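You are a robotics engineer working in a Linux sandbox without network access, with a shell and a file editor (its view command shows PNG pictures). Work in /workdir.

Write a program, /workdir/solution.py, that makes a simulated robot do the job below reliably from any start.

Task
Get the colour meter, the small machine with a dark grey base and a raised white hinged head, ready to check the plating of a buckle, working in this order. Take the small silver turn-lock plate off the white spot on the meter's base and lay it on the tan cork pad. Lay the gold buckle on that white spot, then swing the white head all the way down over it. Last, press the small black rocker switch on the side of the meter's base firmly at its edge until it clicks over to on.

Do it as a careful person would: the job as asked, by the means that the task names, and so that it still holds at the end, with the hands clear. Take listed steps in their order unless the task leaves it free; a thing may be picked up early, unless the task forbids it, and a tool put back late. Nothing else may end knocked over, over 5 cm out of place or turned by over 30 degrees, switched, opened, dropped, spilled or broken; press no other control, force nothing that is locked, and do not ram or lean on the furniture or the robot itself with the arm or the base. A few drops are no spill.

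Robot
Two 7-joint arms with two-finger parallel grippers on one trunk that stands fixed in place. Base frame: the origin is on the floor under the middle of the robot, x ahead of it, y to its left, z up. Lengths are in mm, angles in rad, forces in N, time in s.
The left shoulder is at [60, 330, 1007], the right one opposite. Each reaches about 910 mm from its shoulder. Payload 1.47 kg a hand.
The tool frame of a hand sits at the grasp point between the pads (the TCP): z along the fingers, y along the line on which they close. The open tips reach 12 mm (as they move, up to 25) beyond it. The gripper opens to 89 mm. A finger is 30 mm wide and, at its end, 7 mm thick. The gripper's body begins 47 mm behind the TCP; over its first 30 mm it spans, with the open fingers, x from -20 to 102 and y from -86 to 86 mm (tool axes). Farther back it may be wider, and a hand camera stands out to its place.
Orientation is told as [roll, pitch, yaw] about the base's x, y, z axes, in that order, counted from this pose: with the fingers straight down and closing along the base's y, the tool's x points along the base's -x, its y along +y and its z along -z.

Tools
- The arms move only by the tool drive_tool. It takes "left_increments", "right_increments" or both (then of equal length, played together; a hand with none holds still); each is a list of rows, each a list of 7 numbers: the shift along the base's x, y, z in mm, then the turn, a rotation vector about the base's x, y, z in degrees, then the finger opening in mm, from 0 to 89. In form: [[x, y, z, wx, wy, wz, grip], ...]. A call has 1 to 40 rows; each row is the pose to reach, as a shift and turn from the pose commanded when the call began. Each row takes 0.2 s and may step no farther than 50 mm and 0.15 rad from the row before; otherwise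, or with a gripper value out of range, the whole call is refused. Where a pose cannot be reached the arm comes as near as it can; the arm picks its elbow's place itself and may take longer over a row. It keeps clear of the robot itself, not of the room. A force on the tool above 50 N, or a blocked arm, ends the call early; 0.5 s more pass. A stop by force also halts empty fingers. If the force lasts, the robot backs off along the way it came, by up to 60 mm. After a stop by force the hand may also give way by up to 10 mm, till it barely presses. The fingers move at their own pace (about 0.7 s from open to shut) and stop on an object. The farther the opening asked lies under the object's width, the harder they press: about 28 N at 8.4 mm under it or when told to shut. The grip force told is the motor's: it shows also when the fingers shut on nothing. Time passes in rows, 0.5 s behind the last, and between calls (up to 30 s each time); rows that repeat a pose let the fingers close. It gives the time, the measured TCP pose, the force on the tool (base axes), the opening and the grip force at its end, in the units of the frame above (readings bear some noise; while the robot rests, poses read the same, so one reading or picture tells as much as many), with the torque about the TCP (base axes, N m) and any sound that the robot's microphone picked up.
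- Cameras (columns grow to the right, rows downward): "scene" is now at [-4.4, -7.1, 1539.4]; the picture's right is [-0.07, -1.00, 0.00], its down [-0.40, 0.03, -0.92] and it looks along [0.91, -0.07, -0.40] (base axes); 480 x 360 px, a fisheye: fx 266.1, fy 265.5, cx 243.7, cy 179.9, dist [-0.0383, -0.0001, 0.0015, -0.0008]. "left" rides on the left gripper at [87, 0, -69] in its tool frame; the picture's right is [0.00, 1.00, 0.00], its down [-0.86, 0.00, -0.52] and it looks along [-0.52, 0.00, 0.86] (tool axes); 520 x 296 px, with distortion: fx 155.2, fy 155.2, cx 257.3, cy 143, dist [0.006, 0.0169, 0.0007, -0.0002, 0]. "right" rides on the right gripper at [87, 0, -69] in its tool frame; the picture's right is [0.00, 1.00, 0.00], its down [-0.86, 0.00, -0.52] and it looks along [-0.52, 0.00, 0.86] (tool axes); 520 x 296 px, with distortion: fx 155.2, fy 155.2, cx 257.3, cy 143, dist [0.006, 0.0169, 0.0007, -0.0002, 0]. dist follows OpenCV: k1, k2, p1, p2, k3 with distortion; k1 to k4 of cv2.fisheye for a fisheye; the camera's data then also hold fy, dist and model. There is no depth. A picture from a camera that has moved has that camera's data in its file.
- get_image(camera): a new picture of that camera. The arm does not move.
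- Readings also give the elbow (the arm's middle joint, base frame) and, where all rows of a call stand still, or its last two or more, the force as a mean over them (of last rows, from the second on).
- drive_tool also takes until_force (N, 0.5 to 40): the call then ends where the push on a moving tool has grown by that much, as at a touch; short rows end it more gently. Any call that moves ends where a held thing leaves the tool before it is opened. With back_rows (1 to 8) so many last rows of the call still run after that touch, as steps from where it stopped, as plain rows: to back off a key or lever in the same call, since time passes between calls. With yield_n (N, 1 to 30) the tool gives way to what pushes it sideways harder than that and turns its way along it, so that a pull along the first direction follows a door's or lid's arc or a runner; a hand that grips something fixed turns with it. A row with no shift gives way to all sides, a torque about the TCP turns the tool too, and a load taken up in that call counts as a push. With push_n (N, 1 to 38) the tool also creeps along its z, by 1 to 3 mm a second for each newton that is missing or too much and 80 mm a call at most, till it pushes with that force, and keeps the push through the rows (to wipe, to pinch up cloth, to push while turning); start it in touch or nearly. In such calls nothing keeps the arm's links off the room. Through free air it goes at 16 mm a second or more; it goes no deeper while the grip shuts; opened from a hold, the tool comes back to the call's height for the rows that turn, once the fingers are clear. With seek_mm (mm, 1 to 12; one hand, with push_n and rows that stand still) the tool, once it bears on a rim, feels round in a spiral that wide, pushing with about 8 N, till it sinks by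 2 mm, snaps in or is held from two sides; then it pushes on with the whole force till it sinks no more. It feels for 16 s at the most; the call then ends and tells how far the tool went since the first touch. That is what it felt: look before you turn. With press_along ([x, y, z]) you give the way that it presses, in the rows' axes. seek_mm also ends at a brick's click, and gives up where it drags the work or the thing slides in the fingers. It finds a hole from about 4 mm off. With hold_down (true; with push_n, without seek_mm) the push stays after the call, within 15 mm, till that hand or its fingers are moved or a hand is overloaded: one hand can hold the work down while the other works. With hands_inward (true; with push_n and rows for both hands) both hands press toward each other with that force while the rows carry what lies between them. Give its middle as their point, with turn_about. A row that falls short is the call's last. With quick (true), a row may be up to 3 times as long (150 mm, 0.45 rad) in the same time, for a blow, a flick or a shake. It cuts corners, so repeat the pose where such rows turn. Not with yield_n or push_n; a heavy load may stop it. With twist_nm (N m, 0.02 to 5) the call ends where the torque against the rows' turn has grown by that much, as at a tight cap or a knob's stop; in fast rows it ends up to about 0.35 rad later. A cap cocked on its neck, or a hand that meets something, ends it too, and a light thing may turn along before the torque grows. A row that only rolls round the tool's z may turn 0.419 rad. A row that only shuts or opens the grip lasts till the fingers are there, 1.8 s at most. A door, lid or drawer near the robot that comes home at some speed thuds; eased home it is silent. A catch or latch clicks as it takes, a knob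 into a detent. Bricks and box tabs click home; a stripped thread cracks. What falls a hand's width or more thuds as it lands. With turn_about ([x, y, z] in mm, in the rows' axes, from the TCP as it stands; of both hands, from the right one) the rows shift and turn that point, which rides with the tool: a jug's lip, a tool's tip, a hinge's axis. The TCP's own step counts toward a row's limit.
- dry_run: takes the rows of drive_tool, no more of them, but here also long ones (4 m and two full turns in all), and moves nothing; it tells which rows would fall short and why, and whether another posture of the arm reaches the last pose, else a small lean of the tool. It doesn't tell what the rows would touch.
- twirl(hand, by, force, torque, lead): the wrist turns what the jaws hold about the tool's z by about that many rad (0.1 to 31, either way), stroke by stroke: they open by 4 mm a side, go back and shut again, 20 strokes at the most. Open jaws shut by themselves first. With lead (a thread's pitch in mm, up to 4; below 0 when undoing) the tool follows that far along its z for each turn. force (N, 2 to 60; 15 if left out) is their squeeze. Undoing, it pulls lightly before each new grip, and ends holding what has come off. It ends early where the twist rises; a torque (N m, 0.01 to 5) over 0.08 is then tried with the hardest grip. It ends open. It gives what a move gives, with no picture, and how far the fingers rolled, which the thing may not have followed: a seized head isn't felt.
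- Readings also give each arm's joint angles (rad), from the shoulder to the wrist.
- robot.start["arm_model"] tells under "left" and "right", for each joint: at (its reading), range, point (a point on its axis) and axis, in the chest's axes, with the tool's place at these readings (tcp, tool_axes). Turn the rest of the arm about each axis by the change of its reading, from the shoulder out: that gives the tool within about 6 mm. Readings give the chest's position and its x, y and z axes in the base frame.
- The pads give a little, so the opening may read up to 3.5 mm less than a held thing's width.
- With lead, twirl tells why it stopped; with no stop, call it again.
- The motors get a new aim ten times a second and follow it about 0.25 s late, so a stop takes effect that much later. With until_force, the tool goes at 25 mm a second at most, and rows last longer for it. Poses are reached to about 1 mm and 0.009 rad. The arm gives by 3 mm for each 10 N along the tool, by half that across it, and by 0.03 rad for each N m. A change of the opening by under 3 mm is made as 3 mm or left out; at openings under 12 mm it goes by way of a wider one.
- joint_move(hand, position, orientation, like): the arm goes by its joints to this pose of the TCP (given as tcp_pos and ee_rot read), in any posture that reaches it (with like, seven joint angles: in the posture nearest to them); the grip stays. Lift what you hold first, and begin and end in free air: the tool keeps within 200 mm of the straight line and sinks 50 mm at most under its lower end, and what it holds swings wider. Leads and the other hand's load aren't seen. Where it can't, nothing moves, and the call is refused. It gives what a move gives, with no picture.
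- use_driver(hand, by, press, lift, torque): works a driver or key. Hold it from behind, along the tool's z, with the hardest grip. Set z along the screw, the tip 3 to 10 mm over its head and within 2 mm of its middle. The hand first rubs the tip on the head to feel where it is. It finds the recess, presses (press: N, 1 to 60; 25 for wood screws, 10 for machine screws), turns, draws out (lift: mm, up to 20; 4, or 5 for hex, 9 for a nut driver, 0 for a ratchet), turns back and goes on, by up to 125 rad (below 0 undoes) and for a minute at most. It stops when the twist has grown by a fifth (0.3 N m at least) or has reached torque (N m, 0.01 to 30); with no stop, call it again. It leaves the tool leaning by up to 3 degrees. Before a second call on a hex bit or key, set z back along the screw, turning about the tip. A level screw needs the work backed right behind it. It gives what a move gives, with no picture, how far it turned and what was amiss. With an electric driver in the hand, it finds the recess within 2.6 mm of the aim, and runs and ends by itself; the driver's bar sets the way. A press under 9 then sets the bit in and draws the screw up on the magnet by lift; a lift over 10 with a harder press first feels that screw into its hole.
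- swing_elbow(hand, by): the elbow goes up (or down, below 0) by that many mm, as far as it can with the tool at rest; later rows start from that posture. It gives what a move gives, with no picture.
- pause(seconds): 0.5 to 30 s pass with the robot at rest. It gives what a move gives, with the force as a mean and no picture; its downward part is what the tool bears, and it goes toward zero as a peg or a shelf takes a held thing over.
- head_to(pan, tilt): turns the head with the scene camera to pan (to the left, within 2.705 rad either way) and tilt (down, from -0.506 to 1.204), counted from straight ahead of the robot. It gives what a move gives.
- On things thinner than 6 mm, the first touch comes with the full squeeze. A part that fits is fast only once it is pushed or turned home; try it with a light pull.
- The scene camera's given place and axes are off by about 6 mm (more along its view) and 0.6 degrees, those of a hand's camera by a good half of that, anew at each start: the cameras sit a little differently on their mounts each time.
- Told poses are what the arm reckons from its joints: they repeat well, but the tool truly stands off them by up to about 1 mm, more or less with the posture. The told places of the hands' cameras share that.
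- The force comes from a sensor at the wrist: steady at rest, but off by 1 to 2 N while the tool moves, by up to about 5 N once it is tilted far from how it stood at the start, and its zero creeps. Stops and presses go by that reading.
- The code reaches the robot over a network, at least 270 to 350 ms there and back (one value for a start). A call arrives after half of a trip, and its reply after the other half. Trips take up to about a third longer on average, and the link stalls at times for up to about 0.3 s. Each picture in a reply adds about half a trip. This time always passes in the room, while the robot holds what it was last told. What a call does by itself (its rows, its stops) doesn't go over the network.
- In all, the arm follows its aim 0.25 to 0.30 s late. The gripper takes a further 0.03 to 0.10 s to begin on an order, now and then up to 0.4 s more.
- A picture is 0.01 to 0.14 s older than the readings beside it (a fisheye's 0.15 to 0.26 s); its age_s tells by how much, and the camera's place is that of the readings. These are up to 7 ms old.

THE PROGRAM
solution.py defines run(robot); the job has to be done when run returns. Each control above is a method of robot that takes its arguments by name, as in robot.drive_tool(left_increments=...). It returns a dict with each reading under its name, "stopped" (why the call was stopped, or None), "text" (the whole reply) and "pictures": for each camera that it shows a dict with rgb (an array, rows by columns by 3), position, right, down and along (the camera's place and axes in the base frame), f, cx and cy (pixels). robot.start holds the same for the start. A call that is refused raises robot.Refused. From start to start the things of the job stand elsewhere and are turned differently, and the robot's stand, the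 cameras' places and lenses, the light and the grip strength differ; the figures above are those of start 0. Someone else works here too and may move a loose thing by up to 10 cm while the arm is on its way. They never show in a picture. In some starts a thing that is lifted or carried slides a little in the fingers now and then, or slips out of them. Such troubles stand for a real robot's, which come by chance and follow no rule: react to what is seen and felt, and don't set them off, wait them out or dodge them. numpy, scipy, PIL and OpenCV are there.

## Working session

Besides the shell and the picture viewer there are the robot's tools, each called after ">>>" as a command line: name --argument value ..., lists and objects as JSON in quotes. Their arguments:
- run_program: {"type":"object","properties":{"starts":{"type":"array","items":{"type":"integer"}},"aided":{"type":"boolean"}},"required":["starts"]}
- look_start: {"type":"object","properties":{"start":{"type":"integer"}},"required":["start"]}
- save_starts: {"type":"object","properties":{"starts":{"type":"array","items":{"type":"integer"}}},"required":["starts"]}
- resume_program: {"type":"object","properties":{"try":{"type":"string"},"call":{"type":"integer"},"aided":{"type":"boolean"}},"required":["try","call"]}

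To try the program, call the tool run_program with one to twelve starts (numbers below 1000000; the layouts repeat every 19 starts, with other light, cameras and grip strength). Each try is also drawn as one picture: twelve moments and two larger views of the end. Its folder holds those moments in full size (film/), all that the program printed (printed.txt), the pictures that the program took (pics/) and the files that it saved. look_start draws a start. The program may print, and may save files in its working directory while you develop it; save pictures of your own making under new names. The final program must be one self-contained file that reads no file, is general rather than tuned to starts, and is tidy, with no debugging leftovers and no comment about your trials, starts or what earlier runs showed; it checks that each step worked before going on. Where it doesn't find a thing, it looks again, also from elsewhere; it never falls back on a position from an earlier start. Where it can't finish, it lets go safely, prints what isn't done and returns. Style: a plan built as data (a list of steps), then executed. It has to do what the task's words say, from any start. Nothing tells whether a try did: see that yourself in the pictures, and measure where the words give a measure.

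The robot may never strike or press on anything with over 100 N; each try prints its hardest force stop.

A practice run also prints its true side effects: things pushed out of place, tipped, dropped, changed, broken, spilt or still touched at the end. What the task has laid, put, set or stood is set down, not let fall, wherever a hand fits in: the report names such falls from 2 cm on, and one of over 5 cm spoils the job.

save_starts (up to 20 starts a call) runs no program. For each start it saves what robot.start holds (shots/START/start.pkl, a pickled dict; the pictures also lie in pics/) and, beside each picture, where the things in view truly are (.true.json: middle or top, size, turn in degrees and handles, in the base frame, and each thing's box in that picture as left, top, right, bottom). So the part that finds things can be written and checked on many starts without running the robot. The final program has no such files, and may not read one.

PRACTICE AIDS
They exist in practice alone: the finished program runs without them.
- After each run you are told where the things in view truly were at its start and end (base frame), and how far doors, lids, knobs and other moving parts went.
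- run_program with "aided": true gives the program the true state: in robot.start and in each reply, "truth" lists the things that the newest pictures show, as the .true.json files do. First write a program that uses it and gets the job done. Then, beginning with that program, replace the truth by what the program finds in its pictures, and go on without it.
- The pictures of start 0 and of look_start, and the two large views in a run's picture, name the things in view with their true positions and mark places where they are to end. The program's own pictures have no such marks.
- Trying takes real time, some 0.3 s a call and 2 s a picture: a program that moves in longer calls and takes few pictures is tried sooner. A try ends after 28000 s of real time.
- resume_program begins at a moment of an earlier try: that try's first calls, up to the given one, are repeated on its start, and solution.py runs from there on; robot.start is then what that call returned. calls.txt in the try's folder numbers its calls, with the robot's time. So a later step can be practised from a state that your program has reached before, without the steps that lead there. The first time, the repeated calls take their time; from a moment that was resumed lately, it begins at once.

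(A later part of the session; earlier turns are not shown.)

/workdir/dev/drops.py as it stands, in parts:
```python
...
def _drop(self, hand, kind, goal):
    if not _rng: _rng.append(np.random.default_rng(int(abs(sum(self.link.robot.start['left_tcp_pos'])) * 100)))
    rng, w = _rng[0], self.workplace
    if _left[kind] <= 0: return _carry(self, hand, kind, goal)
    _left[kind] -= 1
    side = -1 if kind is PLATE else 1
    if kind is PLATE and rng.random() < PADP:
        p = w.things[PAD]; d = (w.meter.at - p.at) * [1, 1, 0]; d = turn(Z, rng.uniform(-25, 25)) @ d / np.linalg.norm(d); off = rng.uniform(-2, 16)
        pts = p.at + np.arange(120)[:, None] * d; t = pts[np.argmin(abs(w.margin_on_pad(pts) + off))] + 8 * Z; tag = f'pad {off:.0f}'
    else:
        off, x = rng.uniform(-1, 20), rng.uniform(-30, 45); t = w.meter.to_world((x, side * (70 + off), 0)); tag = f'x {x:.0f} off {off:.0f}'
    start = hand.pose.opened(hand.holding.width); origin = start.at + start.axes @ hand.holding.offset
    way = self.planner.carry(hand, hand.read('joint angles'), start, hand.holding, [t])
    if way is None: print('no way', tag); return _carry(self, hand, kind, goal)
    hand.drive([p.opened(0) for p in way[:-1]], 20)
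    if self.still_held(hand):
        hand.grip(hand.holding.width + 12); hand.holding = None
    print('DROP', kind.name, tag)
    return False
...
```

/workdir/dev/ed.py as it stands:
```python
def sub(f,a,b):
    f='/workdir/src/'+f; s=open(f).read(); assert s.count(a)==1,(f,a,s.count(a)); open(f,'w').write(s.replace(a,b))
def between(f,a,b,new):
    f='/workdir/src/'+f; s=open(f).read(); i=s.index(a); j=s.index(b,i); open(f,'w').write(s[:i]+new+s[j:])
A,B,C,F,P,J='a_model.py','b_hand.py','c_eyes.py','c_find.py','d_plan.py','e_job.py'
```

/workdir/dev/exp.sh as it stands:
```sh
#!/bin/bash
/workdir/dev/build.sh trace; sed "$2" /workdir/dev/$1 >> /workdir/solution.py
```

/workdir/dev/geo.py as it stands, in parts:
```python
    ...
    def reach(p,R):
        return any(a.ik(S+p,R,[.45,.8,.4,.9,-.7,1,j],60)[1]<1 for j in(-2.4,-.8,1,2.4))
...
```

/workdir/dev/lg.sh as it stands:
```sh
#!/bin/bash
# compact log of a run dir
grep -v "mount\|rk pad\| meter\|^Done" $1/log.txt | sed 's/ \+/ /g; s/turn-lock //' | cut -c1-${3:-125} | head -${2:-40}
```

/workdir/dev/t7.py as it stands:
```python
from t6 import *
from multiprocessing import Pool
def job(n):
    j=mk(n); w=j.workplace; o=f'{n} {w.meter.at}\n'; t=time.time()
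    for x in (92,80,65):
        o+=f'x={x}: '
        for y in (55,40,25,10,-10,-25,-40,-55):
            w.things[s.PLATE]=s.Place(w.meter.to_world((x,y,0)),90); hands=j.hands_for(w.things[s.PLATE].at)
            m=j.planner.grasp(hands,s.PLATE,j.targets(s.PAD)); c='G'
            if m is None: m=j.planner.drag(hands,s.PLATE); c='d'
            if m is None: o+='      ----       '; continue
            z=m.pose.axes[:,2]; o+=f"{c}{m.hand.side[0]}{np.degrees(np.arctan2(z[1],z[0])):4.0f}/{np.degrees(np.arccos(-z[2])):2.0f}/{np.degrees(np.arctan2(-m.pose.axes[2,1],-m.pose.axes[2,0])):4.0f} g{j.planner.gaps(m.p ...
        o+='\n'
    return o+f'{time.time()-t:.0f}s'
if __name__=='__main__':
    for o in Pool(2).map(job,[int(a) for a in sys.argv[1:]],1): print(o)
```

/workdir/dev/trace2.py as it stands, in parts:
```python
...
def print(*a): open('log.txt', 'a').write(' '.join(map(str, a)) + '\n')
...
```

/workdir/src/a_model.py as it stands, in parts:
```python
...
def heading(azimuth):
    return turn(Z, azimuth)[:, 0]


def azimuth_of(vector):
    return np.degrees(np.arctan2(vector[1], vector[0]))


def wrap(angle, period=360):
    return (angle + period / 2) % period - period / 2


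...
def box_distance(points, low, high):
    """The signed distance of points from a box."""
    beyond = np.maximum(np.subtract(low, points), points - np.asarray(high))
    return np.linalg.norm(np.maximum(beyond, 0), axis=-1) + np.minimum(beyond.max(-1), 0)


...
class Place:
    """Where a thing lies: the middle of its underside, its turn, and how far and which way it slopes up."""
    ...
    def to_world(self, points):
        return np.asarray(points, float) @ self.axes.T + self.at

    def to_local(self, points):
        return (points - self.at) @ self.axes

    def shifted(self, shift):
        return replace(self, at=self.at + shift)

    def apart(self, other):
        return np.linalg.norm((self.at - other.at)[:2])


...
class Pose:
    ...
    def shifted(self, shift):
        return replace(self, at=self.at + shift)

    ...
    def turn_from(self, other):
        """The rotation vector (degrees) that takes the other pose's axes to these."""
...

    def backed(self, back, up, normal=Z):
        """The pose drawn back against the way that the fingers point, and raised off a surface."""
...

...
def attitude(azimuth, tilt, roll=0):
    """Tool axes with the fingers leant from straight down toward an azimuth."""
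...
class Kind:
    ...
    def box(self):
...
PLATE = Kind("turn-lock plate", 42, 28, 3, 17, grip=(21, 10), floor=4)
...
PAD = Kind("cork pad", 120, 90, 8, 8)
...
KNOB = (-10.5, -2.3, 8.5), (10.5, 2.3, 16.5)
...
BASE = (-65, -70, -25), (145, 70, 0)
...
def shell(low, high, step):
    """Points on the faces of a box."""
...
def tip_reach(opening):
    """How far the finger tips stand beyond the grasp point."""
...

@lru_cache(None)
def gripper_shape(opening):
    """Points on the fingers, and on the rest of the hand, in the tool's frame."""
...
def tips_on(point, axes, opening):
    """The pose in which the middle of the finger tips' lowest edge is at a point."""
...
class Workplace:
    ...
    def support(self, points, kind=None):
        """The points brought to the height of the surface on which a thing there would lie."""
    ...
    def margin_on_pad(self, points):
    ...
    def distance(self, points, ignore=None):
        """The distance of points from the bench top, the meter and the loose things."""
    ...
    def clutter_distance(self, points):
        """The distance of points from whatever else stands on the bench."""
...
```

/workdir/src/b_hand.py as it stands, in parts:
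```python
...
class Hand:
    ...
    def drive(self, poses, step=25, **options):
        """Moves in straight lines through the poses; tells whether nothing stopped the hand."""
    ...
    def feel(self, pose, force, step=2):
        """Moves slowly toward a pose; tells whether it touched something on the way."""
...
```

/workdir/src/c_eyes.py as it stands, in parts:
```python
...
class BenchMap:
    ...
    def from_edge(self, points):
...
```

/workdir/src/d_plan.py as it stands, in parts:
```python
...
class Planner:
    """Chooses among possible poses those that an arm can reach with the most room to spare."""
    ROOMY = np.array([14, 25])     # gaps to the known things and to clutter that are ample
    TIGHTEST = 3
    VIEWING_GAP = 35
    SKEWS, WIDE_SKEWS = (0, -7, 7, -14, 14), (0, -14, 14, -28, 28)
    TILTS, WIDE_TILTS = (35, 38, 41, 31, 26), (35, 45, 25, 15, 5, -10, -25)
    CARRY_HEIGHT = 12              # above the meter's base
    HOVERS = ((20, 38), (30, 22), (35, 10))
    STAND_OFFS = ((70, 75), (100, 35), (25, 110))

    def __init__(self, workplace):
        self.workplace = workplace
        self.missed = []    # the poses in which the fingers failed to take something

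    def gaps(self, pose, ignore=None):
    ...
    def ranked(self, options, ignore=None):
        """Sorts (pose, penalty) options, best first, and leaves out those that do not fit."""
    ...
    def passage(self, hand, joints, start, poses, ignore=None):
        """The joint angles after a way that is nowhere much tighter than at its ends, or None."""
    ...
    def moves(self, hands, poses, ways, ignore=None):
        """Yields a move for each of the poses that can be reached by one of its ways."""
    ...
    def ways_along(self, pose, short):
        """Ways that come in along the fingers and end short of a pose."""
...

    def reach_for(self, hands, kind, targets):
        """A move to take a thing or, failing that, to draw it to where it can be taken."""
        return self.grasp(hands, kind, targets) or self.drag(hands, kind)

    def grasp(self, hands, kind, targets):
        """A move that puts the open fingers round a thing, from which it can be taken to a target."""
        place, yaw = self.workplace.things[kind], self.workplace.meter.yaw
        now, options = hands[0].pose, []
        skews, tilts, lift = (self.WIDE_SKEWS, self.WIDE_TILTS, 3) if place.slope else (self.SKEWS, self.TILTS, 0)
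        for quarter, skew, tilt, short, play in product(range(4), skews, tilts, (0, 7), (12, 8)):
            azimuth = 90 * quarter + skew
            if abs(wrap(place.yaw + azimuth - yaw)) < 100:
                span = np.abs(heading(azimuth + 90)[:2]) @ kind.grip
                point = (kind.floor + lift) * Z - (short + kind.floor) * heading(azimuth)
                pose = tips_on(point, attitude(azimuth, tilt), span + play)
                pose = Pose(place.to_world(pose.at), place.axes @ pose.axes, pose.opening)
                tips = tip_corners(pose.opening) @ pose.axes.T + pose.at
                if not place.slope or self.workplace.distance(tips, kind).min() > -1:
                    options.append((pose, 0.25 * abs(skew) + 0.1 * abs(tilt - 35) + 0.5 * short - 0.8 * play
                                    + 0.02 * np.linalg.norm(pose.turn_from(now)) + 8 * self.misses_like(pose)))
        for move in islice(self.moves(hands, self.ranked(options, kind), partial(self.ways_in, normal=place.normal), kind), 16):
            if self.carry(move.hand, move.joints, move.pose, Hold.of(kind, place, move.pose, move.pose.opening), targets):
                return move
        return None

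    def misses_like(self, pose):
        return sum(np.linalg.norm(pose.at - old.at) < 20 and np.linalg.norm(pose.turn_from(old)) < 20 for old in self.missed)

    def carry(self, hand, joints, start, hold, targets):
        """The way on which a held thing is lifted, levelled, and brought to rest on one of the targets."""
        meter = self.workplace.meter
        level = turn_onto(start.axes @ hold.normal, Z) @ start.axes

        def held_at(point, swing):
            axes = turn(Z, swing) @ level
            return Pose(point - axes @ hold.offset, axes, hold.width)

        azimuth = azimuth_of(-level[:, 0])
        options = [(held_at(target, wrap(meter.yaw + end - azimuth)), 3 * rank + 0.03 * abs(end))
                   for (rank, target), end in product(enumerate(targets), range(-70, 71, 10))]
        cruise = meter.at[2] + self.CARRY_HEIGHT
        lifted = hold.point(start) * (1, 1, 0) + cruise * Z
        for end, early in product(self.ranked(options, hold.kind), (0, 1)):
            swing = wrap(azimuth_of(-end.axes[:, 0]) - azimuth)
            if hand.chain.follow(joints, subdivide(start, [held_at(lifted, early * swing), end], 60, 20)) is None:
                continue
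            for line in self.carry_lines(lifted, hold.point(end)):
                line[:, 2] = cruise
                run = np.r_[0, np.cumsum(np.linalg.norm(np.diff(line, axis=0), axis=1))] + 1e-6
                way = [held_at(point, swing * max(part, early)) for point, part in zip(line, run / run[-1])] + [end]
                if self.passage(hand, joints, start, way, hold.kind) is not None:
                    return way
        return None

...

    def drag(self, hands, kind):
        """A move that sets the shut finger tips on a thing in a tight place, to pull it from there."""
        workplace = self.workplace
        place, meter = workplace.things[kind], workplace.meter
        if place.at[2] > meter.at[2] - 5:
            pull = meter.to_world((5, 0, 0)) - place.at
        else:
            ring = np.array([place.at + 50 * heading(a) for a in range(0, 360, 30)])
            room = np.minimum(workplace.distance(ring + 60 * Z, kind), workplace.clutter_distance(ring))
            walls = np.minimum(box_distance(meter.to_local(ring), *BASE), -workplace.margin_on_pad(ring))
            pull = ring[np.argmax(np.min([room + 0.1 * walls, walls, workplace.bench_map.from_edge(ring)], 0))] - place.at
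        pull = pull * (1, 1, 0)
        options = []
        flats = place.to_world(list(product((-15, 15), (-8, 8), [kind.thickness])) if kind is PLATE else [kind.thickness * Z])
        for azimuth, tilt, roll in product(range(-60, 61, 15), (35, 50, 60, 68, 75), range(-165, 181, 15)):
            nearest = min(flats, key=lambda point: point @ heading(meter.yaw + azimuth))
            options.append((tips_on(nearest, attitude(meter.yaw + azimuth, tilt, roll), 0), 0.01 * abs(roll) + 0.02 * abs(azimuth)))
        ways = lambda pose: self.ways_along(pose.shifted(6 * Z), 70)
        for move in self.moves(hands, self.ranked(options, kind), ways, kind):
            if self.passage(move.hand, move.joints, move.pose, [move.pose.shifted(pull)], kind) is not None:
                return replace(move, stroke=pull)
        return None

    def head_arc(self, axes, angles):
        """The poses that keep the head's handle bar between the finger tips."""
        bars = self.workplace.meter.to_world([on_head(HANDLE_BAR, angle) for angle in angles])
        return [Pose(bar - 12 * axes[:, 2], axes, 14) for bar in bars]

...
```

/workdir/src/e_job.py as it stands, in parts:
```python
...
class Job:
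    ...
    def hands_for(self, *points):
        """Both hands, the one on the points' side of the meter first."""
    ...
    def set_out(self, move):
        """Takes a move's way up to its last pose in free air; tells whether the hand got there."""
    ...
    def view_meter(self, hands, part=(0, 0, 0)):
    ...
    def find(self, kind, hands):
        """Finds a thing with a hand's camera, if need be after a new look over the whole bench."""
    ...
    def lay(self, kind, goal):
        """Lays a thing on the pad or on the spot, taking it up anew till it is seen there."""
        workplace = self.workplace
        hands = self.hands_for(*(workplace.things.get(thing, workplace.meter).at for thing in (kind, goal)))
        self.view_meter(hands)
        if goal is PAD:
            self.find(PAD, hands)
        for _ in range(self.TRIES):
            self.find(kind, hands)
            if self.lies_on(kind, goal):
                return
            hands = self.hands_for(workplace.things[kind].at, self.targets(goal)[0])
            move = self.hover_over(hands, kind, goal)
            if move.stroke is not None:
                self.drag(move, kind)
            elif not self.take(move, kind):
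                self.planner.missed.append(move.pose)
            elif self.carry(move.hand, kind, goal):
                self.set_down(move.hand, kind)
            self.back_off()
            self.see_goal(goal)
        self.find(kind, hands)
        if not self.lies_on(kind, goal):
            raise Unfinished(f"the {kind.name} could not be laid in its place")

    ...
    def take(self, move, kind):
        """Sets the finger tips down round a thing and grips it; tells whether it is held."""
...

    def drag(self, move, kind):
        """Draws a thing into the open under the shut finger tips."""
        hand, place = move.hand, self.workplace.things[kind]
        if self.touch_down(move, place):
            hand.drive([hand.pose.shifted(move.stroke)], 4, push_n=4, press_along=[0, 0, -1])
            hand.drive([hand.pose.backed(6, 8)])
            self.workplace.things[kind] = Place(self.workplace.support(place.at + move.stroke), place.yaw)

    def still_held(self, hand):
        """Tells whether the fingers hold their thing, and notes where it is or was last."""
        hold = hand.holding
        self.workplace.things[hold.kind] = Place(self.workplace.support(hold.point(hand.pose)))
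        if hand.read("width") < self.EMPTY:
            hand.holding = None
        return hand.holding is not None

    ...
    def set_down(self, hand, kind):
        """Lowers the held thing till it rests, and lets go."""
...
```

```bash
cd /workdir/dev; cat > /tmp/e2.py <<'EOF'
import sys; sys.path.insert(0,'/workdir/dev')
from ed import *
between(P,"    def drag(self, hands, kind):","    def head_arc",'''    def way_into_open(self, kind):
        """The shift that brings a thing from a tight place into the open."""
        workplace = self.workplace
        place, meter = workplace.things[kind], workplace.meter
        if place.at[2] > meter.at[2] - 5:
            return (meter.to_world((5, 0, 0)) - place.at) * (1, 1, 0)
        ring = np.array([place.at + 50 * heading(a) for a in range(0, 360, 30)])
        room = np.minimum(workplace.distance(ring + 60 * Z, kind), workplace.clutter_distance(ring))
        walls = np.minimum(box_distance(meter.to_local(ring), *BASE), -workplace.margin_on_pad(ring))
        return ring[np.argmax(np.min([room + 0.1 * walls, walls, workplace.bench_map.from_edge(ring)], 0))] - place.at

    def drag(self, hands, kind):
        """A move that lays the shut fingers on a thing, with their tips hooked behind its knob, to pull it out."""
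        place, yaw, pull = self.workplace.things[kind], self.workplace.meter.yaw, self.way_into_open(kind)
        top, options = place.to_world(kind.height * Z), []
        hooks = (10, 5) if kind is PLATE else (0,)
        for azimuth, tilt, roll, hook in product(range(-60, 61, 15), (35, 50, 58, 66, 74), range(-165, 181, 15), hooks):
            axes = attitude(yaw + azimuth, tilt, roll)
            penalty = (0.1 * abs(wrap(roll, 90)) + 0.02 * np.linalg.norm(heading(yaw + azimuth) * 50 + pull)
                       + 0.05 * abs(tilt - 60) - hook)
            pose = tips_on(top + hook * axes[:, 2], axes, 0)
            options.append((pose, penalty + 8 * self.misses_like(pose)))
        ways = lambda pose: self.ways_along(pose.shifted(12 * Z), 60)
        for move in self.moves(hands, self.ranked(options, kind), ways, kind):
            drawn = move.pose.shifted(pull)
            if self.passage(move.hand, move.joints, move.pose, [drawn, drawn.shifted(15 * Z)], kind) is not None:
                return replace(move, stroke=pull)
        return None

''')
EOF
python3 /tmp/e2.py; sed -i 's/for x in (92,80,65):/for x in (92,80,65,50):/; s/for y in (55,40,25,10,-10,-25,-40,-55):/for y in (45,25,10,0,-10,-25,-45):/; s/g{j.planner.gaps(m.pose,s.PLATE)\[0\]:2.0f} "/g{j.planner.gaps(m.pose,s.PLATE)[0]:2.0f} h{(s.tip_corners(0)@m.pose.axes.T+m.pose.at)[:,2].min()-w.meter.at[2]:2.0f} "/' t7.py; timeout 560 python3 t7.py 0 1 2 7; grep -h -B1 "grasp NONE" ../runs/0[12]*/log.txt | grep plate | sed 's/ \+/ /g' | awk '{print $7,$8,$9,$10,$11}' | grep " 0\]" | tr '\n' ';' | cut -c1-900
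```

```text
0 [ 735.   50. 1025.]
x=92: dl -60/58/ 105 g 4 h12       ----             ----             ----             ----             ----       dr  60/58/  75 g 4 h12 
x=80: dl -45/58/ -90 g 7 h12 dl -45/66/ 120 g 3 h15       ----             ----             ----       dr  45/66/-120 g 3 h15 dr  45/58/  90 g 7 h12 
x=65: dl -60/58/ 105 g14 h12 dl -45/74/-180 g 6 h14 dl -60/74/-165 g 7 h14 dl -60/74/-165 g 5 h14 dr  60/74/ 165 g 7 h14 dr  45/74/-180 g 6 h14 Gr  14/41/  -0 g 6 h 4 
x=50: dl -30/50/  -0 g14 h11 dl -60/74/-180 g14 h14 dl -60/74/-165 g14 h14 dl -60/74/ 165 g11 h14 dr  60/74/ 165 g14 h14 dr  60/74/-180 g14 h14 Gr  -0/41/  -0 g10 h 4 
75s
1 [ 585.  -50. 1025.]
x=92: dl -60/58/ 105 g 4 h12       ----             ----             ----             ----             ----       dr  60/58/  75 g 4 h12 
x=80: Gl -90/38/  -0 g 3 h 5 Gl -90/41/  -0 g 3 h 5       ----             ----             ----       Gr  90/41/  -0 g 3 h 5 Gr  90/35/  -0 g 3 h 5 
x=65: Gl -90/41/  -0 g12 h 5 Gl -83/41/  -0 g 3 h 4 dl -60/74/-165 g 7 h14 dl -60/74/-165 g 5 h14 dr  60/74/ 165 g 7 h14 Gr  83/41/  -0 g 3 h 4 Gr  90/41/  -0 g12 h 5 
x=50: Gl -83/41/  -0 g14 h 4 Gl -76/41/  -0 g 9 h 4 dl -60/74/-165 g14 h14 dl -60/74/ 165 g11 h14 dr  60/74/ 165 g14 h14 Gr  76/41/  -0 g 9 h 4 Gr  83/41/  -0 g14 h 4 
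52s
2 [ 635.   50. 1025.]
x=92: dl -60/58/ -75 g 4 h12       ----             ----             ----             ----             ----       dr  60/58/  75 g 4 h12 
x=80: Gl -90/35/  -0 g 3 h 5 Gl -90/41/  -0 g 3 h 5       ----             ----             ----       Gr  90/41/  -0 g 3 h 5 Gr  90/38/  -0 g 3 h 5 
x=65: Gl -90/41/  -0 g12 h 5 Gl -83/41/  -0 g 3 h 4 dl -60/74/-165 g 7 h14 dl -60/74/-165 g 5 h14 dr  60/74/ 165 g 7 h14 Gr  83/41/  -0 g 3 h 4 Gr  90/41/  -0 g12 h 5 
x=50: Gl -83/41/  -0 g14 h 4 Gl -76/41/  -0 g 9 h 4 dl -60/74/-165 g14 h14 dl -60/74/ 165 g11 h14 dr  60/74/ 165 g14 h14 Gr  76/41/  -0 g 9 h 4 Gr  83/41/  -0 g14 h 4 
46s
7 [ 735.  100. 1025.]
x=92: dl -60/58/ 105 g 4 h12       ----             ----             ----             ----             ----       dr  60/58/  75 g 4 h12 
x=80: dl -45/58/ -90 g 7 h12 dl -45/66/ 120 g 3 h15       ----             ----             ----       dr  45/66/-120 g 3 h15 dr  45/58/  90 g 7 h12 
x=65: Gl  -7/41/  -0 g 4 h 4 dl -45/74/-180 g 6 h14 dl -60/74/-165 g 7 h14 dl -60/74/-165 g 5 h14 dr  60/74/ 165 g 7 h14 dr  45/74/-180 g 6 h14 Gr  14/41/  -0 g 6 h 4 
x=50: Gl  -0/41/  -0 g10 h 4 Gl -76/41/  -0 g 9 h 4 dl -60/74/-165 g14 h14 dl -60/74/ 165 g11 h14 dr  60/74/ 165 g14 h14 dr  60/74/-180 g14 h14 Gr  -0/41/  -0 g10 h 4 
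62s
[80 0 0] 89 err;[ 61 -14 0] 81;[ 56 -11 0] 79;[58 -9 0] 79 err;[ 60 -11 0] 81;[ 60 -11 0] 79;[ 61 -12 0] 78;[ 62 -10 0] 82;[ 65 -10 0] 82;[65 -9 0] 81 err;[66 -9 0] 83 err;[66 -6 0] 83 err;[70 2 0] 90 err;[67 7 0] 90 err;[68 9 0] 89 err;
```

```bash
cd /workdir/dev; cat > /tmp/e3.py <<'EOF'
import sys; sys.path.insert(0,'/workdir/dev')
from ed import *
between(P,"    def drag(self, hands, kind):","    def head_arc",'''    def foothold(self, kind, axes):
        """The pose with the shut finger tips on a thing's top, up against its knob, and how far inside its rim they reach."""
        place, ahead = self.workplace.things[kind], heading(azimuth_of(axes[:, 2]))
        pose = tips_on(place.to_world(kind.thickness * Z), axes, 0)
        if kind is PLATE:
            knob, backs = place.to_world(KNOB_SHELL) - pose.at, np.arange(40)
            gaps = box_distance((knob + backs[:, None, None] * ahead) @ axes, *SHUT_TIPS).min(1)
            pose = pose.shifted(-backs[gaps < -1].max(initial=0) * ahead)
        end = place.to_local(SHUT_END @ axes.T + pose.at)
        low, high = kind.box()
        return pose, -box_distance(end[end[:, 2] < end[:, 2].min() + 0.5, :2], low[:2], high[:2]).min()

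    def drag(self, hands, kind):
        """A move that sets the shut finger tips on a thing in a tight place, to pull it from there."""
        yaw, pull, options = self.workplace.meter.yaw, self.way_into_open(kind), []
        for azimuth, tilt, roll in product(range(-75, 76, 15), (35, 50, 58, 66, 74), range(-165, 181, 15)):
            pose, depth = self.foothold(kind, attitude(yaw + azimuth, tilt, roll))
            if depth > 3:
                options.append((pose, 0.005 * abs(roll) + 0.01 * abs(azimuth) - 2 * min(depth, 9) + 8 * self.misses_like(pose)))
        ways = lambda pose: self.ways_along(pose.shifted(12 * Z), 50)
        for move in self.moves(hands, self.ranked(options, kind), ways, kind):
            if self.passage(move.hand, move.joints, move.pose, [move.pose.shifted(pull)], kind) is not None:
                return replace(move, stroke=pull)
        return None

''')
sub(A,'''@lru_cache(None)
def gripper_shape''','''SHUT_TIPS = (-15, -7, -30), (15, 7, tip_reach(0))
SHUT_END = shell((-15, -7, tip_reach(0)), SHUT_TIPS[1], 4)
KNOB_SHELL = shell(*KNOB, 5)


@lru_cache(None)
def gripper_shape''')
EOF
python3 /tmp/e3.py; sed -i 's/ h{(s.tip_corners(0)@m.pose.axes.T+m.pose.at)\[:,2\].min()-w.meter.at\[2\]:2.0f} "/ d{j.planner.foothold(s.PLATE,m.pose.axes)[1]:2.0f} "/' t7.py; timeout 560 python3 t7.py 0 2
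```

```text
0 [ 735.   50. 1025.]
x=92: dl -60/66/ -75 g14 d10 dl -75/66/ -75 g13 d 8 dl -75/74/-180 g 7 d 8 dl -75/74/ 150 g 4 d 8 dr  75/74/-180 g 7 d 8 dr  45/74/-180 g12 d 9 dr  60/74/ 165 g14 d10 
x=80: dl -60/66/ -75 g14 d10 dl -60/74/-165 g14 d10 dl -60/74/-165 g14 d10 dl -60/74/-165 g12 d10 dr  60/74/ 165 g14 d10 dr  60/74/ 165 g14 d10 dr  60/66/  75 g14 d10 
x=65: dl -60/66/ -75 g14 d10 dl -60/74/-165 g14 d10 dl -60/74/-165 g14 d10 dl -75/74/-165 g14 d 8 dr  60/74/ 165 g14 d10 dr  60/74/ 165 g14 d10 Gr  14/41/  -0 g 6 d-1 
x=50: dl -60/66/ -75 g14 d10 dl -60/74/-165 g14 d10 dl -60/74/-165 g14 d10 dl -75/74/-165 g14 d 8 dr  60/74/ 165 g14 d10 dr  60/74/ 165 g14 d10 Gr  -0/41/  -0 g10 d-2 
47s
2 [ 635.   50. 1025.]
x=92: dl -60/66/ -75 g14 d10 dl -75/66/ -75 g13 d 8 dl -75/74/-180 g 7 d 8 dl -75/74/ 150 g 4 d 8 dr  75/74/-180 g 7 d 8 dr  45/74/-180 g12 d 9 dr  30/66/-180 g14 d 9 
x=80: Gl -90/35/  -0 g 3 d-7 Gl -90/41/  -0 g 3 d-3 dl -60/74/-165 g14 d10 dl -60/74/-165 g12 d10 dr  60/74/ 165 g14 d10 Gr  90/41/  -0 g 3 d-3 Gr  90/38/  -0 g 3 d-5 
x=65: Gl -90/41/  -0 g12 d-3 Gl -83/41/  -0 g 3 d-2 dl -60/74/-165 g14 d10 dl -75/74/-165 g14 d 8 dr  60/74/ 165 g14 d10 Gr  83/41/  -0 g 3 d-2 Gr  90/41/  -0 g12 d-3 
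x=50: Gl -83/41/  -0 g14 d-2 Gl -76/41/  -0 g 9 d-1 dl -60/74/-165 g14 d10 dl -75/74/-165 g14 d 8 dr  60/74/ 165 g14 d10 Gr  76/41/  -0 g 9 d-1 Gr  83/41/  -0 g14 d-2 
32s
```

```bash
cd /workdir/dev; cat > /tmp/e4.py <<'EOF'
import sys; sys.path.insert(0,'/workdir/dev')
from ed import *
sub(P,"self.ways_along(pose.shifted(12 * Z), 50)","self.ways_along(pose.shifted(6 * Z), 55)")
sub(P,"        self.missed = []    # the poses in which the fingers failed to take something\n",
      "        self.misses = []    # the place and the hand's pose at each try that left a thing where it was\n")
between(P,"    def reach_for(","    def grasp(",'''    def reach_for(self, hands, kind, targets):
        """A move to take a thing or to draw it out of a tight place; after a miss the other of the two comes first."""
        place, grasp = self.workplace.things[kind], self.grasp(hands, kind, targets)
        tight = grasp is None or (self.gaps(grasp.pose, kind)[0] < self.EASY and not place.slope)
        if (tight + len(self.misses_at(place))) % 2:
            return self.drag(hands, kind) or grasp
        return grasp or self.drag(hands, kind)

    def misses_at(self, place):
        return [pose for old, pose in self.misses if place.apart(old) < 20]

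    def distrust(self, kind, pose):
        """A penalty for being like the poses that have failed on a thing where it lies."""
        return sum(8 for old in self.misses_at(self.workplace.things[kind]) if np.linalg.norm(pose.turn_from(old)) < 20)

''')
between(P,"    def misses_like(","    def carry(self",'')
sub(P,"+ 8 * self.misses_like(pose)))\n        for move in islice","+ self.distrust(kind, pose)))\n        for move in islice")
sub(P,"+ 8 * self.misses_like(pose)))\n        ways","+ self.distrust(kind, pose)))\n        ways")
sub(P,"    TIGHTEST = 3\n","    EASY, TIGHTEST = 6, 3\n")
sub(J,"""            if move.stroke is not None:
                self.drag(move, kind)
            elif not self.take(move, kind):
                self.planner.missed.append(move.pose)
            elif self.carry(move.hand, kind, goal):
                self.set_down(move.hand, kind)
""","""            attempt = workplace.things[kind], move.pose
            if move.stroke is not None:
                self.drag(move, kind)
            elif self.take(move, kind):
                attempt = None
                if self.carry(move.hand, kind, goal):
                    self.set_down(move.hand, kind)
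            if attempt:
                self.planner.misses.append(attempt)
""")
between(J,"    def drag(self, move, kind):","    def still_held",'''    def drag(self, move, kind):
        """Draws a thing into the open under the shut finger tips, slowly at first so that they settle on it."""
        hand, place = move.hand, self.workplace.things[kind]
        hand.feel(move.pose.shifted(6 * Z), self.TOUCH, 25)
        if place.apart(hand.pose) < place.apart(move.pose) + 10 and hand.feel(hand.pose.shifted(-16 * Z), self.TOUCH):
            stroke = [hand.pose.shifted(part * move.stroke) for part in (*np.linspace(0, 0.12, 12), 1)]
            hand.drive(stroke, 4, push_n=4, press_along=[0, 0, -1])
            hand.drive([hand.pose.backed(6, 8)])
            self.workplace.things[kind] = Place(self.workplace.support(place.at + move.stroke), place.yaw)

''')
EOF
python3 /tmp/e4.py
cat > deep.py <<'EOF'

_lay, _done = Job.lay, []
def _push_deep(self, kind, goal):
    if _done: return _lay(self, kind, goal)
    _done.append(1); w = self.workplace
    rng = np.random.default_rng(int(abs(sum(self.link.robot.start['left_tcp_pos'])) * 100))
    hands = self.hands_for(w.meter.at, w.things[PAD].at)
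    self.view_meter(hands); self.find(PAD, hands); self.find(PLATE, hands)
    now = w.things[PLATE]
    if w.meter.to_local(now.at)[0] < 20:
        for _ in range(5):
            deep = Place(w.meter.to_world((rng.uniform(58, 90), rng.uniform(-25, 25), 0)), now.yaw); w.things[PLATE] = deep
            self.planner.way_into_open = lambda k: (now.at - deep.at) * [1, 1, 0]
            m = self.planner.drag(self.hands_for(deep.at), PLATE); del self.planner.way_into_open
            w.things[PLATE] = now
            if m is None: continue
            p = m.pose.shifted(m.stroke)
            mv = next(self.planner.moves([m.hand], [p], lambda q: self.planner.ways_along(q.shifted(6 * Z), 55), PLATE), None)
            if mv is None: continue
            self.set_out(mv); h = mv.hand; h.feel(p.shifted(6 * Z), 3, 25); h.feel(p.shifted(-10 * Z), 3)
            h.drive([h.pose.shifted(-m.stroke * q) for q in (0, 0, 0, 0, 0, 0, 1)], 4, push_n=3, press_along=[0, 0, -1]); h.drive([h.pose.shifted(6 * Z)]); h.drive(m.way[::-1])
            print('PUSHED to', w.meter.to_local(deep.at).round()); break
    return _lay(self, kind, goal)
PLAN = [PLAN[0], ("plate", _push_deep, (PLATE, PAD))]
EOF
./exp.sh deep.py 's/XX/XX/'
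```

```text
(no output)
```

>>> run_program --starts '[51,63,64,65,66,67]' --aided true

```text
start 51: the program ran to its end; ended at 115 s after 45 calls; force stops 0; side effects: none; picture: runs/029_start51/film.png
truly, at the start (base frame, mm): turn-lock plate middle [635.0, 50.0, 1033.0], turned -90.0 degrees; cork pad middle [703.0, -264.0, 1004.0], turned -143.0 degrees; buckle middle [734.0, 379.0, 1002.0], turned 139.0 degrees; colour meter stage top [635.0, 50.0, 1025.0], turned -180.0 degrees; colour meter head middle [701.0, 50.0, 1148.0], turned to 64.5 degrees (shut 0.0, open 65.0)
truly, at the end (base frame, mm): turn-lock plate middle [703.0, -270.0, 1016.0], turned -91.0 degrees; cork pad middle [703.0, -264.0, 1004.0], turned -143.0 degrees; buckle middle [734.0, 379.0, 1002.0], turned 139.0 degrees; colour meter stage top [635.0, 50.0, 1025.0], turned -180.0 degrees; colour meter head middle [700.0, 50.0, 1148.0], turned to 63.6 degrees (shut 0.0, open 65.0); colour meter switch middle [680.0, -26.0, 1012.0], turned to -7.0 degrees (shut -7.0, open 7.0); order sheet middle [700.0, -530.0, 1000.0], its own corners [[580.0, -667.0, 1000.0], [789.0, -689.0, 1000.0], [820.0, -393.0, 1000.0], [611.0, -371.0, 1000.0]], 100% lying open; colour meter middle [675.0, 50.0, 1037.0], turned -90.0 degrees; counting scale tare key middle [603.0, 538.0, 1050.0], slid to -0.0 (shut 0.0, open 2.0); sample key middle [603.0, 566.0, 1050.0], slid to -0.0 (shut 0.0, open 2.0); order sheet middle [1020.0, -270.0, 1000.0], its own corners [[942.0, -434.0, 1000.0], [1149.0, -398.0, 1000.0], [1098.0, -106.0, 1000.0], [891.0, -142.0, 1000.0]], 100% lying open
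truly, parts that move: colour meter head turns from 0 (shut) to 65 (open) degrees: 64.5 at the start, 63.6 to 64.5 on the way, 63.6 at the end; counting scale tare key slides from 0 (shut) to 2 (open) mm: -0 at the start, -0 to -0 on the way, -0 at the end; sample key slides from 0 (shut) to 2 (open) mm: -0 at the start, -0 to -0 on the way, -0 at the end; colour meter switch turns from -7 (shut) to 7 (open) degrees: -7 at the start, -7 to -7 on the way, -7 at the end

start 63: the program ran to its end; ended at 164 s after 59 calls; force stops 0; side effects: none; picture: runs/029_start63/film.png
truly, at the start (base frame, mm): turn-lock plate middle [685.0, 100.0, 1033.0], turned -90.0 degrees; cork pad middle [599.0, -115.0, 1004.0], turned -18.0 degrees; buckle middle [684.0, 497.0, 1002.0], turned -10.0 degrees; colour meter stage top [685.0, 100.0, 1025.0], turned -180.0 degrees; colour meter head middle [751.0, 100.0, 1148.0], turned to 64.5 degrees (shut 0.0, open 65.0)
truly, at the end (base frame, mm): turn-lock plate middle [597.0, -115.0, 1016.0], turned -93.0 degrees; cork pad middle [599.0, -115.0, 1004.0], turned -18.0 degrees; buckle middle [684.0, 497.0, 1002.0], turned -10.0 degrees; colour meter stage top [685.0, 100.0, 1025.0], turned 180.0 degrees; colour meter head middle [750.0, 100.0, 1148.0], turned to 63.6 degrees (shut 0.0, open 65.0); colour meter switch middle [730.0, 24.0, 1012.0], turned to -7.0 degrees (shut -7.0, open 7.0); colour meter middle [725.0, 100.0, 1037.0], turned -90.0 degrees; counting scale tare key middle [653.0, 588.0, 1050.0], slid to -0.0 (shut 0.0, open 2.0); sample key middle [653.0, 616.0, 1050.0], slid to -0.0 (shut 0.0, open 2.0); order sheet middle [750.0, -480.0, 1000.0], its own corners [[630.0, -617.0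, 1000.0], [839.0, -639.0, 1000.0], [870.0, -343.0, 1000.0], [661.0, -321.0, 1000.0]], 100% lying open
truly, parts that move: colour meter head turns from 0 (shut) to 65 (open) degrees: 64.5 at the start, 63.6 to 64.5 on the way, 63.6 at the end; counting scale tare key slides from 0 (shut) to 2 (open) mm: -0 at the start, -0 to -0 on the way, -0 at the end; sample key slides from 0 (shut) to 2 (open) mm: -0 at the start, -0 to -0 on the way, -0 at the end; colour meter switch turns from -7 (shut) to 7 (open) degrees: -7 at the start, -7 to -7 on the way, -7 at the end

start 64: the program ran to its end; ended at 127 s after 52 calls; force stops 0; side effects: none; picture: runs/029_start64/film.png
truly, at the start (base frame, mm): turn-lock plate middle [735.0, 100.0, 1033.0], turned -90.0 degrees; cork pad middle [699.0, -157.0, 1004.0], turned -138.0 degrees; buckle middle [695.0, 449.0, 1002.0], turned 53.0 degrees; colour meter stage top [735.0, 100.0, 1025.0], turned -180.0 degrees; colour meter head middle [801.0, 100.0, 1148.0], turned to 64.5 degrees (shut 0.0, open 65.0)
truly, at the end (base frame, mm): turn-lock plate middle [708.0, -160.0, 1016.0], turned -89.0 degrees; cork pad middle [699.0, -157.0, 1004.0], turned -138.0 degrees; buckle middle [695.0, 449.0, 1002.0], turned 53.0 degrees; colour meter stage top [735.0, 100.0, 1025.0], turned -180.0 degrees; colour meter head middle [800.0, 100.0, 1148.0], turned to 63.7 degrees (shut 0.0, open 65.0); colour meter switch middle [780.0, 24.0, 1012.0], turned to -7.0 degrees (shut -7.0, open 7.0); colour meter middle [775.0, 100.0, 1037.0], turned -90.0 degrees; order sheet middle [800.0, -480.0, 1000.0], its own corners [[680.0, -617.0, 1000.0], [889.0, -639.0, 1000.0], [920.0, -343.0, 1000.0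], [711.0, -321.0, 1000.0]], 100% lying open
truly, parts that move: colour meter head turns from 0 (shut) to 65 (open) degrees: 64.5 at the start, 63.7 to 64.5 on the way, 63.7 at the end; colour meter switch turns from -7 (shut) to 7 (open) degrees: -7 at the start, -7 to -7 on the way, -7 at the end

start 65: the program ran to its end; ended at 152 s after 54 calls; force stops 0; side effects: none; picture: runs/029_start65/film.png
truly, at the start (base frame, mm): turn-lock plate middle [685.0, 100.0, 1033.0], turned -90.0 degrees; cork pad middle [632.0, -61.0, 1004.0], turned -176.0 degrees; buckle middle [584.0, 499.0, 1002.0], turned 135.0 degrees; colour meter stage top [685.0, 100.0, 1025.0], turned -180.0 degrees; colour meter head middle [751.0, 100.0, 1148.0], turned to 64.5 degrees (shut 0.0, open 65.0)
truly, at the end (base frame, mm): turn-lock plate middle [629.0, -62.0, 1016.0], turned -89.0 degrees; cork pad middle [632.0, -61.0, 1004.0], turned -176.0 degrees; buckle middle [584.0, 499.0, 1002.0], turned 135.0 degrees; colour meter stage top [685.0, 100.0, 1025.0], turned 180.0 degrees; colour meter head middle [750.0, 100.0, 1148.0], turned to 63.6 degrees (shut 0.0, open 65.0); colour meter switch middle [730.0, 24.0, 1012.0], turned to -7.0 degrees (shut -7.0, open 7.0); colour meter middle [725.0, 100.0, 1037.0], turned -90.0 degrees; counting scale tare key middle [653.0, 588.0, 1050.0], slid to -0.0 (shut 0.0, open 2.0); sample key middle [653.0, 616.0, 1050.0], slid to -0.0 (shut 0.0, open 2.0)
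truly, parts that move: colour meter head turns from 0 (shut) to 65 (open) degrees: 64.5 at the start, 63.6 to 64.5 on the way, 63.6 at the end; counting scale tare key slides from 0 (shut) to 2 (open) mm: -0 at the start, -0 to -0 on the way, -0 at the end; sample key slides from 0 (shut) to 2 (open) mm: -0 at the start, -0 to -0 on the way, -0 at the end; colour meter switch turns from -7 (shut) to 7 (open) degrees: -7 at the start, -7 to -7 on the way, -7 at the end

start 66: the program ran to its end; ended at 169 s after 63 calls; force stops 0; side effects: none; picture: runs/029_start66/film.png
truly, at the start (base frame, mm): turn-lock plate middle [735.0, 50.0, 1033.0], turned -90.0 degrees; cork pad middle [719.0, -233.0, 1004.0], turned 13.0 degrees; buckle middle [687.0, 468.0, 1002.0], turned -43.0 degrees; colour meter stage top [735.0, 50.0, 1025.0], turned 180.0 degrees; colour meter head middle [801.0, 50.0, 1148.0], turned to 64.5 degrees (shut 0.0, open 65.0)
truly, at the end (base frame, mm): turn-lock plate middle [722.0, -233.0, 1016.0], turned -88.0 degrees; cork pad middle [719.0, -233.0, 1004.0], turned 13.0 degrees; buckle middle [687.0, 468.0, 1002.0], turned -43.0 degrees; colour meter stage top [735.0, 50.0, 1025.0], turned 180.0 degrees; colour meter head middle [800.0, 50.0, 1148.0], turned to 63.6 degrees (shut 0.0, open 65.0); colour meter switch middle [780.0, -26.0, 1012.0], turned to -7.0 degrees (shut -7.0, open 7.0); colour meter middle [775.0, 50.0, 1037.0], turned -90.0 degrees; order sheet middle [800.0, -530.0, 1000.0], its own corners [[680.0, -667.0, 1000.0], [889.0, -689.0, 1000.0], [920.0, -393.0, 1000.0], [711.0, -371.0, 1000.0]], 100% lying open
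truly, parts that move: colour meter head turns from 0 (shut) to 65 (open) degrees: 64.5 at the start, 63.6 to 64.5 on the way, 63.6 at the end; colour meter switch turns from -7 (shut) to 7 (open) degrees: -7 at the start, -7 to -7 on the way, -7 at the end; counting scale tare key slides from 0 (shut) to 2 (open) mm: -0 at the start, -0 to -0 on the way, -0 at the end

start 67: the program ran to its end; ended at 147 s after 53 calls; force stops 0; side effects: none; picture: runs/029_start67/film.png
truly, at the start (base frame, mm): turn-lock plate middle [635.0, 50.0, 1033.0], turned -90.0 degrees; cork pad middle [697.0, -169.0, 1004.0], turned 16.0 degrees; buckle middle [622.0, 302.0, 1002.0], turned -19.0 degrees; colour meter stage top [635.0, 50.0, 1025.0], turned -180.0 degrees; colour meter head middle [701.0, 50.0, 1148.0], turned to 64.5 degrees (shut 0.0, open 65.0)
truly, at the end (base frame, mm): turn-lock plate middle [695.0, -169.0, 1016.0], turned -93.0 degrees; cork pad middle [697.0, -169.0, 1004.0], turned 16.0 degrees; buckle middle [622.0, 302.0, 1002.0], turned -19.0 degrees; colour meter stage top [635.0, 50.0, 1025.0], turned -180.0 degrees; colour meter head middle [700.0, 50.0, 1148.0], turned to 63.6 degrees (shut 0.0, open 65.0); colour meter switch middle [680.0, -26.0, 1012.0], turned to -7.0 degrees (shut -7.0, open 7.0); colour meter middle [675.0, 50.0, 1037.0], turned -90.0 degrees; counting scale tare key middle [603.0, 538.0, 1050.0], slid to -0.0 (shut 0.0, open 2.0); sample key middle [603.0, 566.0, 1050.0], slid to -0.0 (shut 0.0, open 2.0); order sheet middle [700.0, -530.0, 1000.0], its own corners [[580.0, -667.0, 1000.0], [789.0, -689.0, 1000.0], [820.0, -393.0, 1000.0], [611.0, -371.0, 1000.0]], 100% lying open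; order sheet middle [1020.0, -270.0, 1000.0], its own corners [[942.0, -434.0, 1000.0], [1149.0, -398.0, 1000.0], [1098.0, -106.0, 1000.0], [891.0, -142.0, 1000.0]], 100% lying open
truly, parts that move: colour meter head turns from 0 (shut) to 65 (open) degrees: 64.5 at the start, 63.6 to 64.5 on the way, 63.6 at the end; counting scale tare key slides from 0 (shut) to 2 (open) mm: -0 at the start, -0 to -0 on the way, -0 at the end; sample key slides from 0 (shut) to 2 (open) mm: -0 at the start, -0 to -0 on the way, -0 at the end; colour meter switch turns from -7 (shut) to 7 (open) degrees: -7 at the start, -7 to -7 on the way, -7 at the end
```

```bash
cd /workdir; for d in runs/029_*; do echo $d; dev/lg.sh $d 200 110 | sed -n '/PUSHED/,$p' | grep -v "grasp NONE" | head -14; done
```

```text
runs/029_start51
PUSHED to [81. -5. 0.]
 [7] t=50.0 right plate: 0.86 at [80 -3 0] 90 err [-1 1 -1] -1 (0.7s)
 drag right az 60 tilt 74 roll 165 w 0 way 2 gaps [12. 25.] 1.0s
 [8] t=61.1 right plate: 1.14 at [79 0 0] 91 err [-2 3 -1] 0 (0.7s)
 [10] t=77.6 MISS right plate: 0.63 at [14 0 0] 88 err [ 8 2 -1] -3 (1.9s)
 [11] t=87.3 right plate: 1.04 at [ 4 -2 0] 93 err [-2 0 -1] 2 (0.8s)
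 grasp right az 3 tilt 38 roll -0 w 33 way 1 gaps [14. 25.] 0.4s
 [12] t=90.3 right plate: 1.09 at [ 6 -1 0] 92 err [ 0 1 -1] 1 (0.8s)
 [12] t=99.1 felt 0.1 -> 998.9 (0.0s)
 [15] t=113.6 right plate: 0.87 at [ 67 -321 -17] 90 err [-2 0 -1] 1 (0.9s)
runs/029_start63
PUSHED to [81. -5. 0.]
 [10] t=67.2 MISS right plate: 0.72 at [-62 -63 0] 2 err [-144 -59 -2] -89 (1.6s)
 [11] t=73.0 MISS right plate: 0.65 at [81 -4 0] 93 err [-2 -1 -2] 2 (1.6s)
 [12] t=92.2 right plate: 1.03 at [85 -2 0] 83 err [ 2 2 -2] -8 (0.8s)
 drag right posture-3 az 60 tilt 74 roll 165 w 0 way 1 gaps [13. 25.] 1.1s
 [13] t=112.4 right plate: 1.04 at [81 1 0] 90 err [-1 4 -2] -1 (0.9s)
 [15] t=128.8 MISS right plate: 0.59 at [ 7 -42 0] 89 err [ 6 -38 -2] -2 (2.0s)
 [16] t=138.3 right plate: 1.21 at [ 2 -5 0] 94 err [ 1 -1 -2] 3 (0.8s)
 grasp right az 4 tilt 35 roll -0 w 33 way 1 gaps [14. 25.] 0.3s
 [17] t=141.2 right plate: 1.19 at [ 2 -4 0] 95 err [ 1 0 -2] 4 (0.9s)
 [17] t=149.5 felt 1.0 -> 998.8 (0.0s)
 [20] t=162.8 right plate: 0.94 at [ -90 -216 -17] 87 err [-3 -2 -1] -0 (0.7s)
runs/029_start64
PUSHED to [64. 20. 0.]
 [10] t=62.2 MISS right plate: 0.74 at [-60 -63 0] 89 err [-126 -84 -2] -1 (1.3s)
 [11] t=67.5 right plate: 0.88 at [21 3 0] 92 err [-45 -18 -2] 2 (0.8s)
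 grasp right az 2 tilt 41 roll -0 w 33 way 1 gaps [11. 25.] 0.3s
 [12] t=70.9 right plate: 0.95 at [66 19 0] 91 err [ 0 -1 -2] 1 (0.8s)
 drag right az 0 tilt 58 roll -150 w 0 way 1 gaps [12. 25.] 1.5s
 [13] t=79.9 right plate: 1.06 at [68 23 0] 89 err [ 2 3 -2] -1 (0.7s)
 [15] t=95.6 right plate: 1.22 at [7 4 0] 89 err [ 2 2 -2] -1 (0.8s)
 grasp right az -1 tilt 38 roll -0 w 33 way 1 gaps [14. 25.] 0.4s
 [16] t=103.8 right plate: 1.17 at [4 1 0] 90 err [-1 -1 -2] 0 (0.9s)
 [16] t=112.2 felt 0.0 -> 998.4 (0.0s)
 [19] t=125.6 right plate: 0.94 at [ -26 -261 -17] 89 err [ 0 -3 -2] -2 (0.9s)
runs/029_start65
PUSHED to [77. 19. 0.]
 [7] t=58.8 MISS right plate: 0.75 at [ 79 -16 0] 62 err [-1 0 -1] -7 (1.5s)
 [8] t=64.9 right plate: 0.93 at [ 51 -17 0] 66 err [-29 0 -1] -3 (0.7s)
 grasp right posture+3 az 66 tilt 41 roll -0 w 22 way 1 gaps [ 7. 25.] 0.5s
 [9] t=83.8 MISS right plate: 0.81 at [ 52 -66 0] 162 err [-28 -50 -1] -87 (1.6s)
 [10] t=88.0 right plate: 0.97 at [ 80 -15 0] 73 err [ 0 1 -1] 4 (0.7s)
 drag right az 45 tilt 66 roll 165 w 0 way 1 gaps [14. 25.] 1.1s
 [11] t=96.9 right plate: 1.18 at [ 83 -14 0] 71 err [ 3 3 -1] 2 (0.7s)
 [13] t=114.8 MISS right plate: 0.80 at [15 -4 0] 72 err [ 7 0 -1] 1 (2.3s)
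 [14] t=125.0 right plate: 1.01 at [ 8 -3 0] 69 err [ 0 1 -1] -2 (0.9s)
 grasp right az -21 tilt 41 roll -0 w 33 way 1 gaps [14. 25.] 0.4s
 [15] t=128.6 right plate: 1.21 at [11 -5 0] 72 err [ 3 0 -1] 1 (0.8s)
 [15] t=137.3 felt 1.8 -> 1001.1 (0.0s)
 [18] t=150.3 right plate: 0.91 at [ -57 -162 -17] 91 err [-2 0 1] -0 (0.7s)
runs/029_start66
PUSHED to [ 87. -21. 0.]
 [10] t=64.5 right plate: 0.95 at [ 40 -67 0] 91 err [-49 -47 0] -1 (1.8s)
 grasp right az 1 tilt 38 roll -0 w 33 way 1 gaps [14. 25.] 0.3s
 [11] t=70.3 MISS right plate: 0.81 at [ 90 -21 0] 89 err [ 2 -1 0] -3 (1.9s)
 [12] t=74.8 MISS right plate: 0.71 at [ 55 -26 0] 78 err [-33 -5 0] -14 (1.6s)
 [13] t=93.3 right plate: 1.10 at [ 92 -19 0] 90 err [3 1 0] -2 (0.9s)
 drag right posture-3 az 45 tilt 74 roll -180 w 0 way 1 gaps [12. 25.] 1.2s
 [14] t=113.7 right plate: 0.97 at [ 90 -14 0] 92 err [2 6 0] -0 (0.8s)
 drag right az 60 tilt 74 roll -180 w 0 way 1 gaps [13. 25.] 1.2s
 [15] t=117.8 right plate: 1.07 at [ 90 -15 0] 92 err [1 5 0] 0 (0.8s)
 [17] t=134.1 MISS right plate: 0.69 at [ 1 14 0] -7 err [-3 15 0] 83 (1.9s)
 [18] t=143.2 right plate: 1.14 at [ 5 -2 0] 87 err [0 0 0] -3 (0.7s)
 grasp right az -3 tilt 38 roll -0 w 33 way 1 gaps [14. 25.] 0.3s
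 [19] t=145.9 right plate: 1.21 at [ 6 -2 0] 92 err [ 1 -1 0] 2 (0.7s)
runs/029_start67
PUSHED to [89. -8. 0.]
 [7] t=49.9 MISS right plate: 0.67 at [ 50 -14 0] 64 err [-40 -8 0] -28 (1.6s)
 [8] t=55.8 MISS right plate: 0.76 at [83 -8 0] 73 err [-6 -2 0] -19 (2.0s)
 [9] t=75.9 right plate: 0.93 at [ 60 -18 0] 93 err [-30 -12 0] 1 (0.7s)
 grasp right az 79 tilt 41 roll -0 w 27 way 1 gaps [ 3. 25.] 3.3s
 drag right az 60 tilt 74 roll 165 w 0 way 1 gaps [14. 25.] 1.1s
 [10] t=89.3 right plate: 1.34 at [86 -5 0] 91 err [-3 2 0] -1 (0.7s)
 drag right az 60 tilt 74 roll 165 w 0 way 1 gaps [13. 25.] 1.1s
 [11] t=93.4 right plate: 1.20 at [87 -4 0] 92 err [-3 2 0] -0 (0.8s)
 [13] t=110.1 MISS right plate: 0.67 at [14 -2 0] 86 err [9 1 0] -6 (2.1s)
 [14] t=120.2 right plate: 1.28 at [ 5 -3 0] 94 err [-1 0 0] 2 (0.9s)
 grasp right az 4 tilt 38 roll -0 w 33 way 1 gaps [14. 25.] 0.3s
 [15] t=123.2 right plate: 1.27 at [ 6 -3 0] 96 err [1 1 0] 4 (0.8s)
 [15] t=131.8 felt -0.5 -> 1000.0 (0.0s)
```

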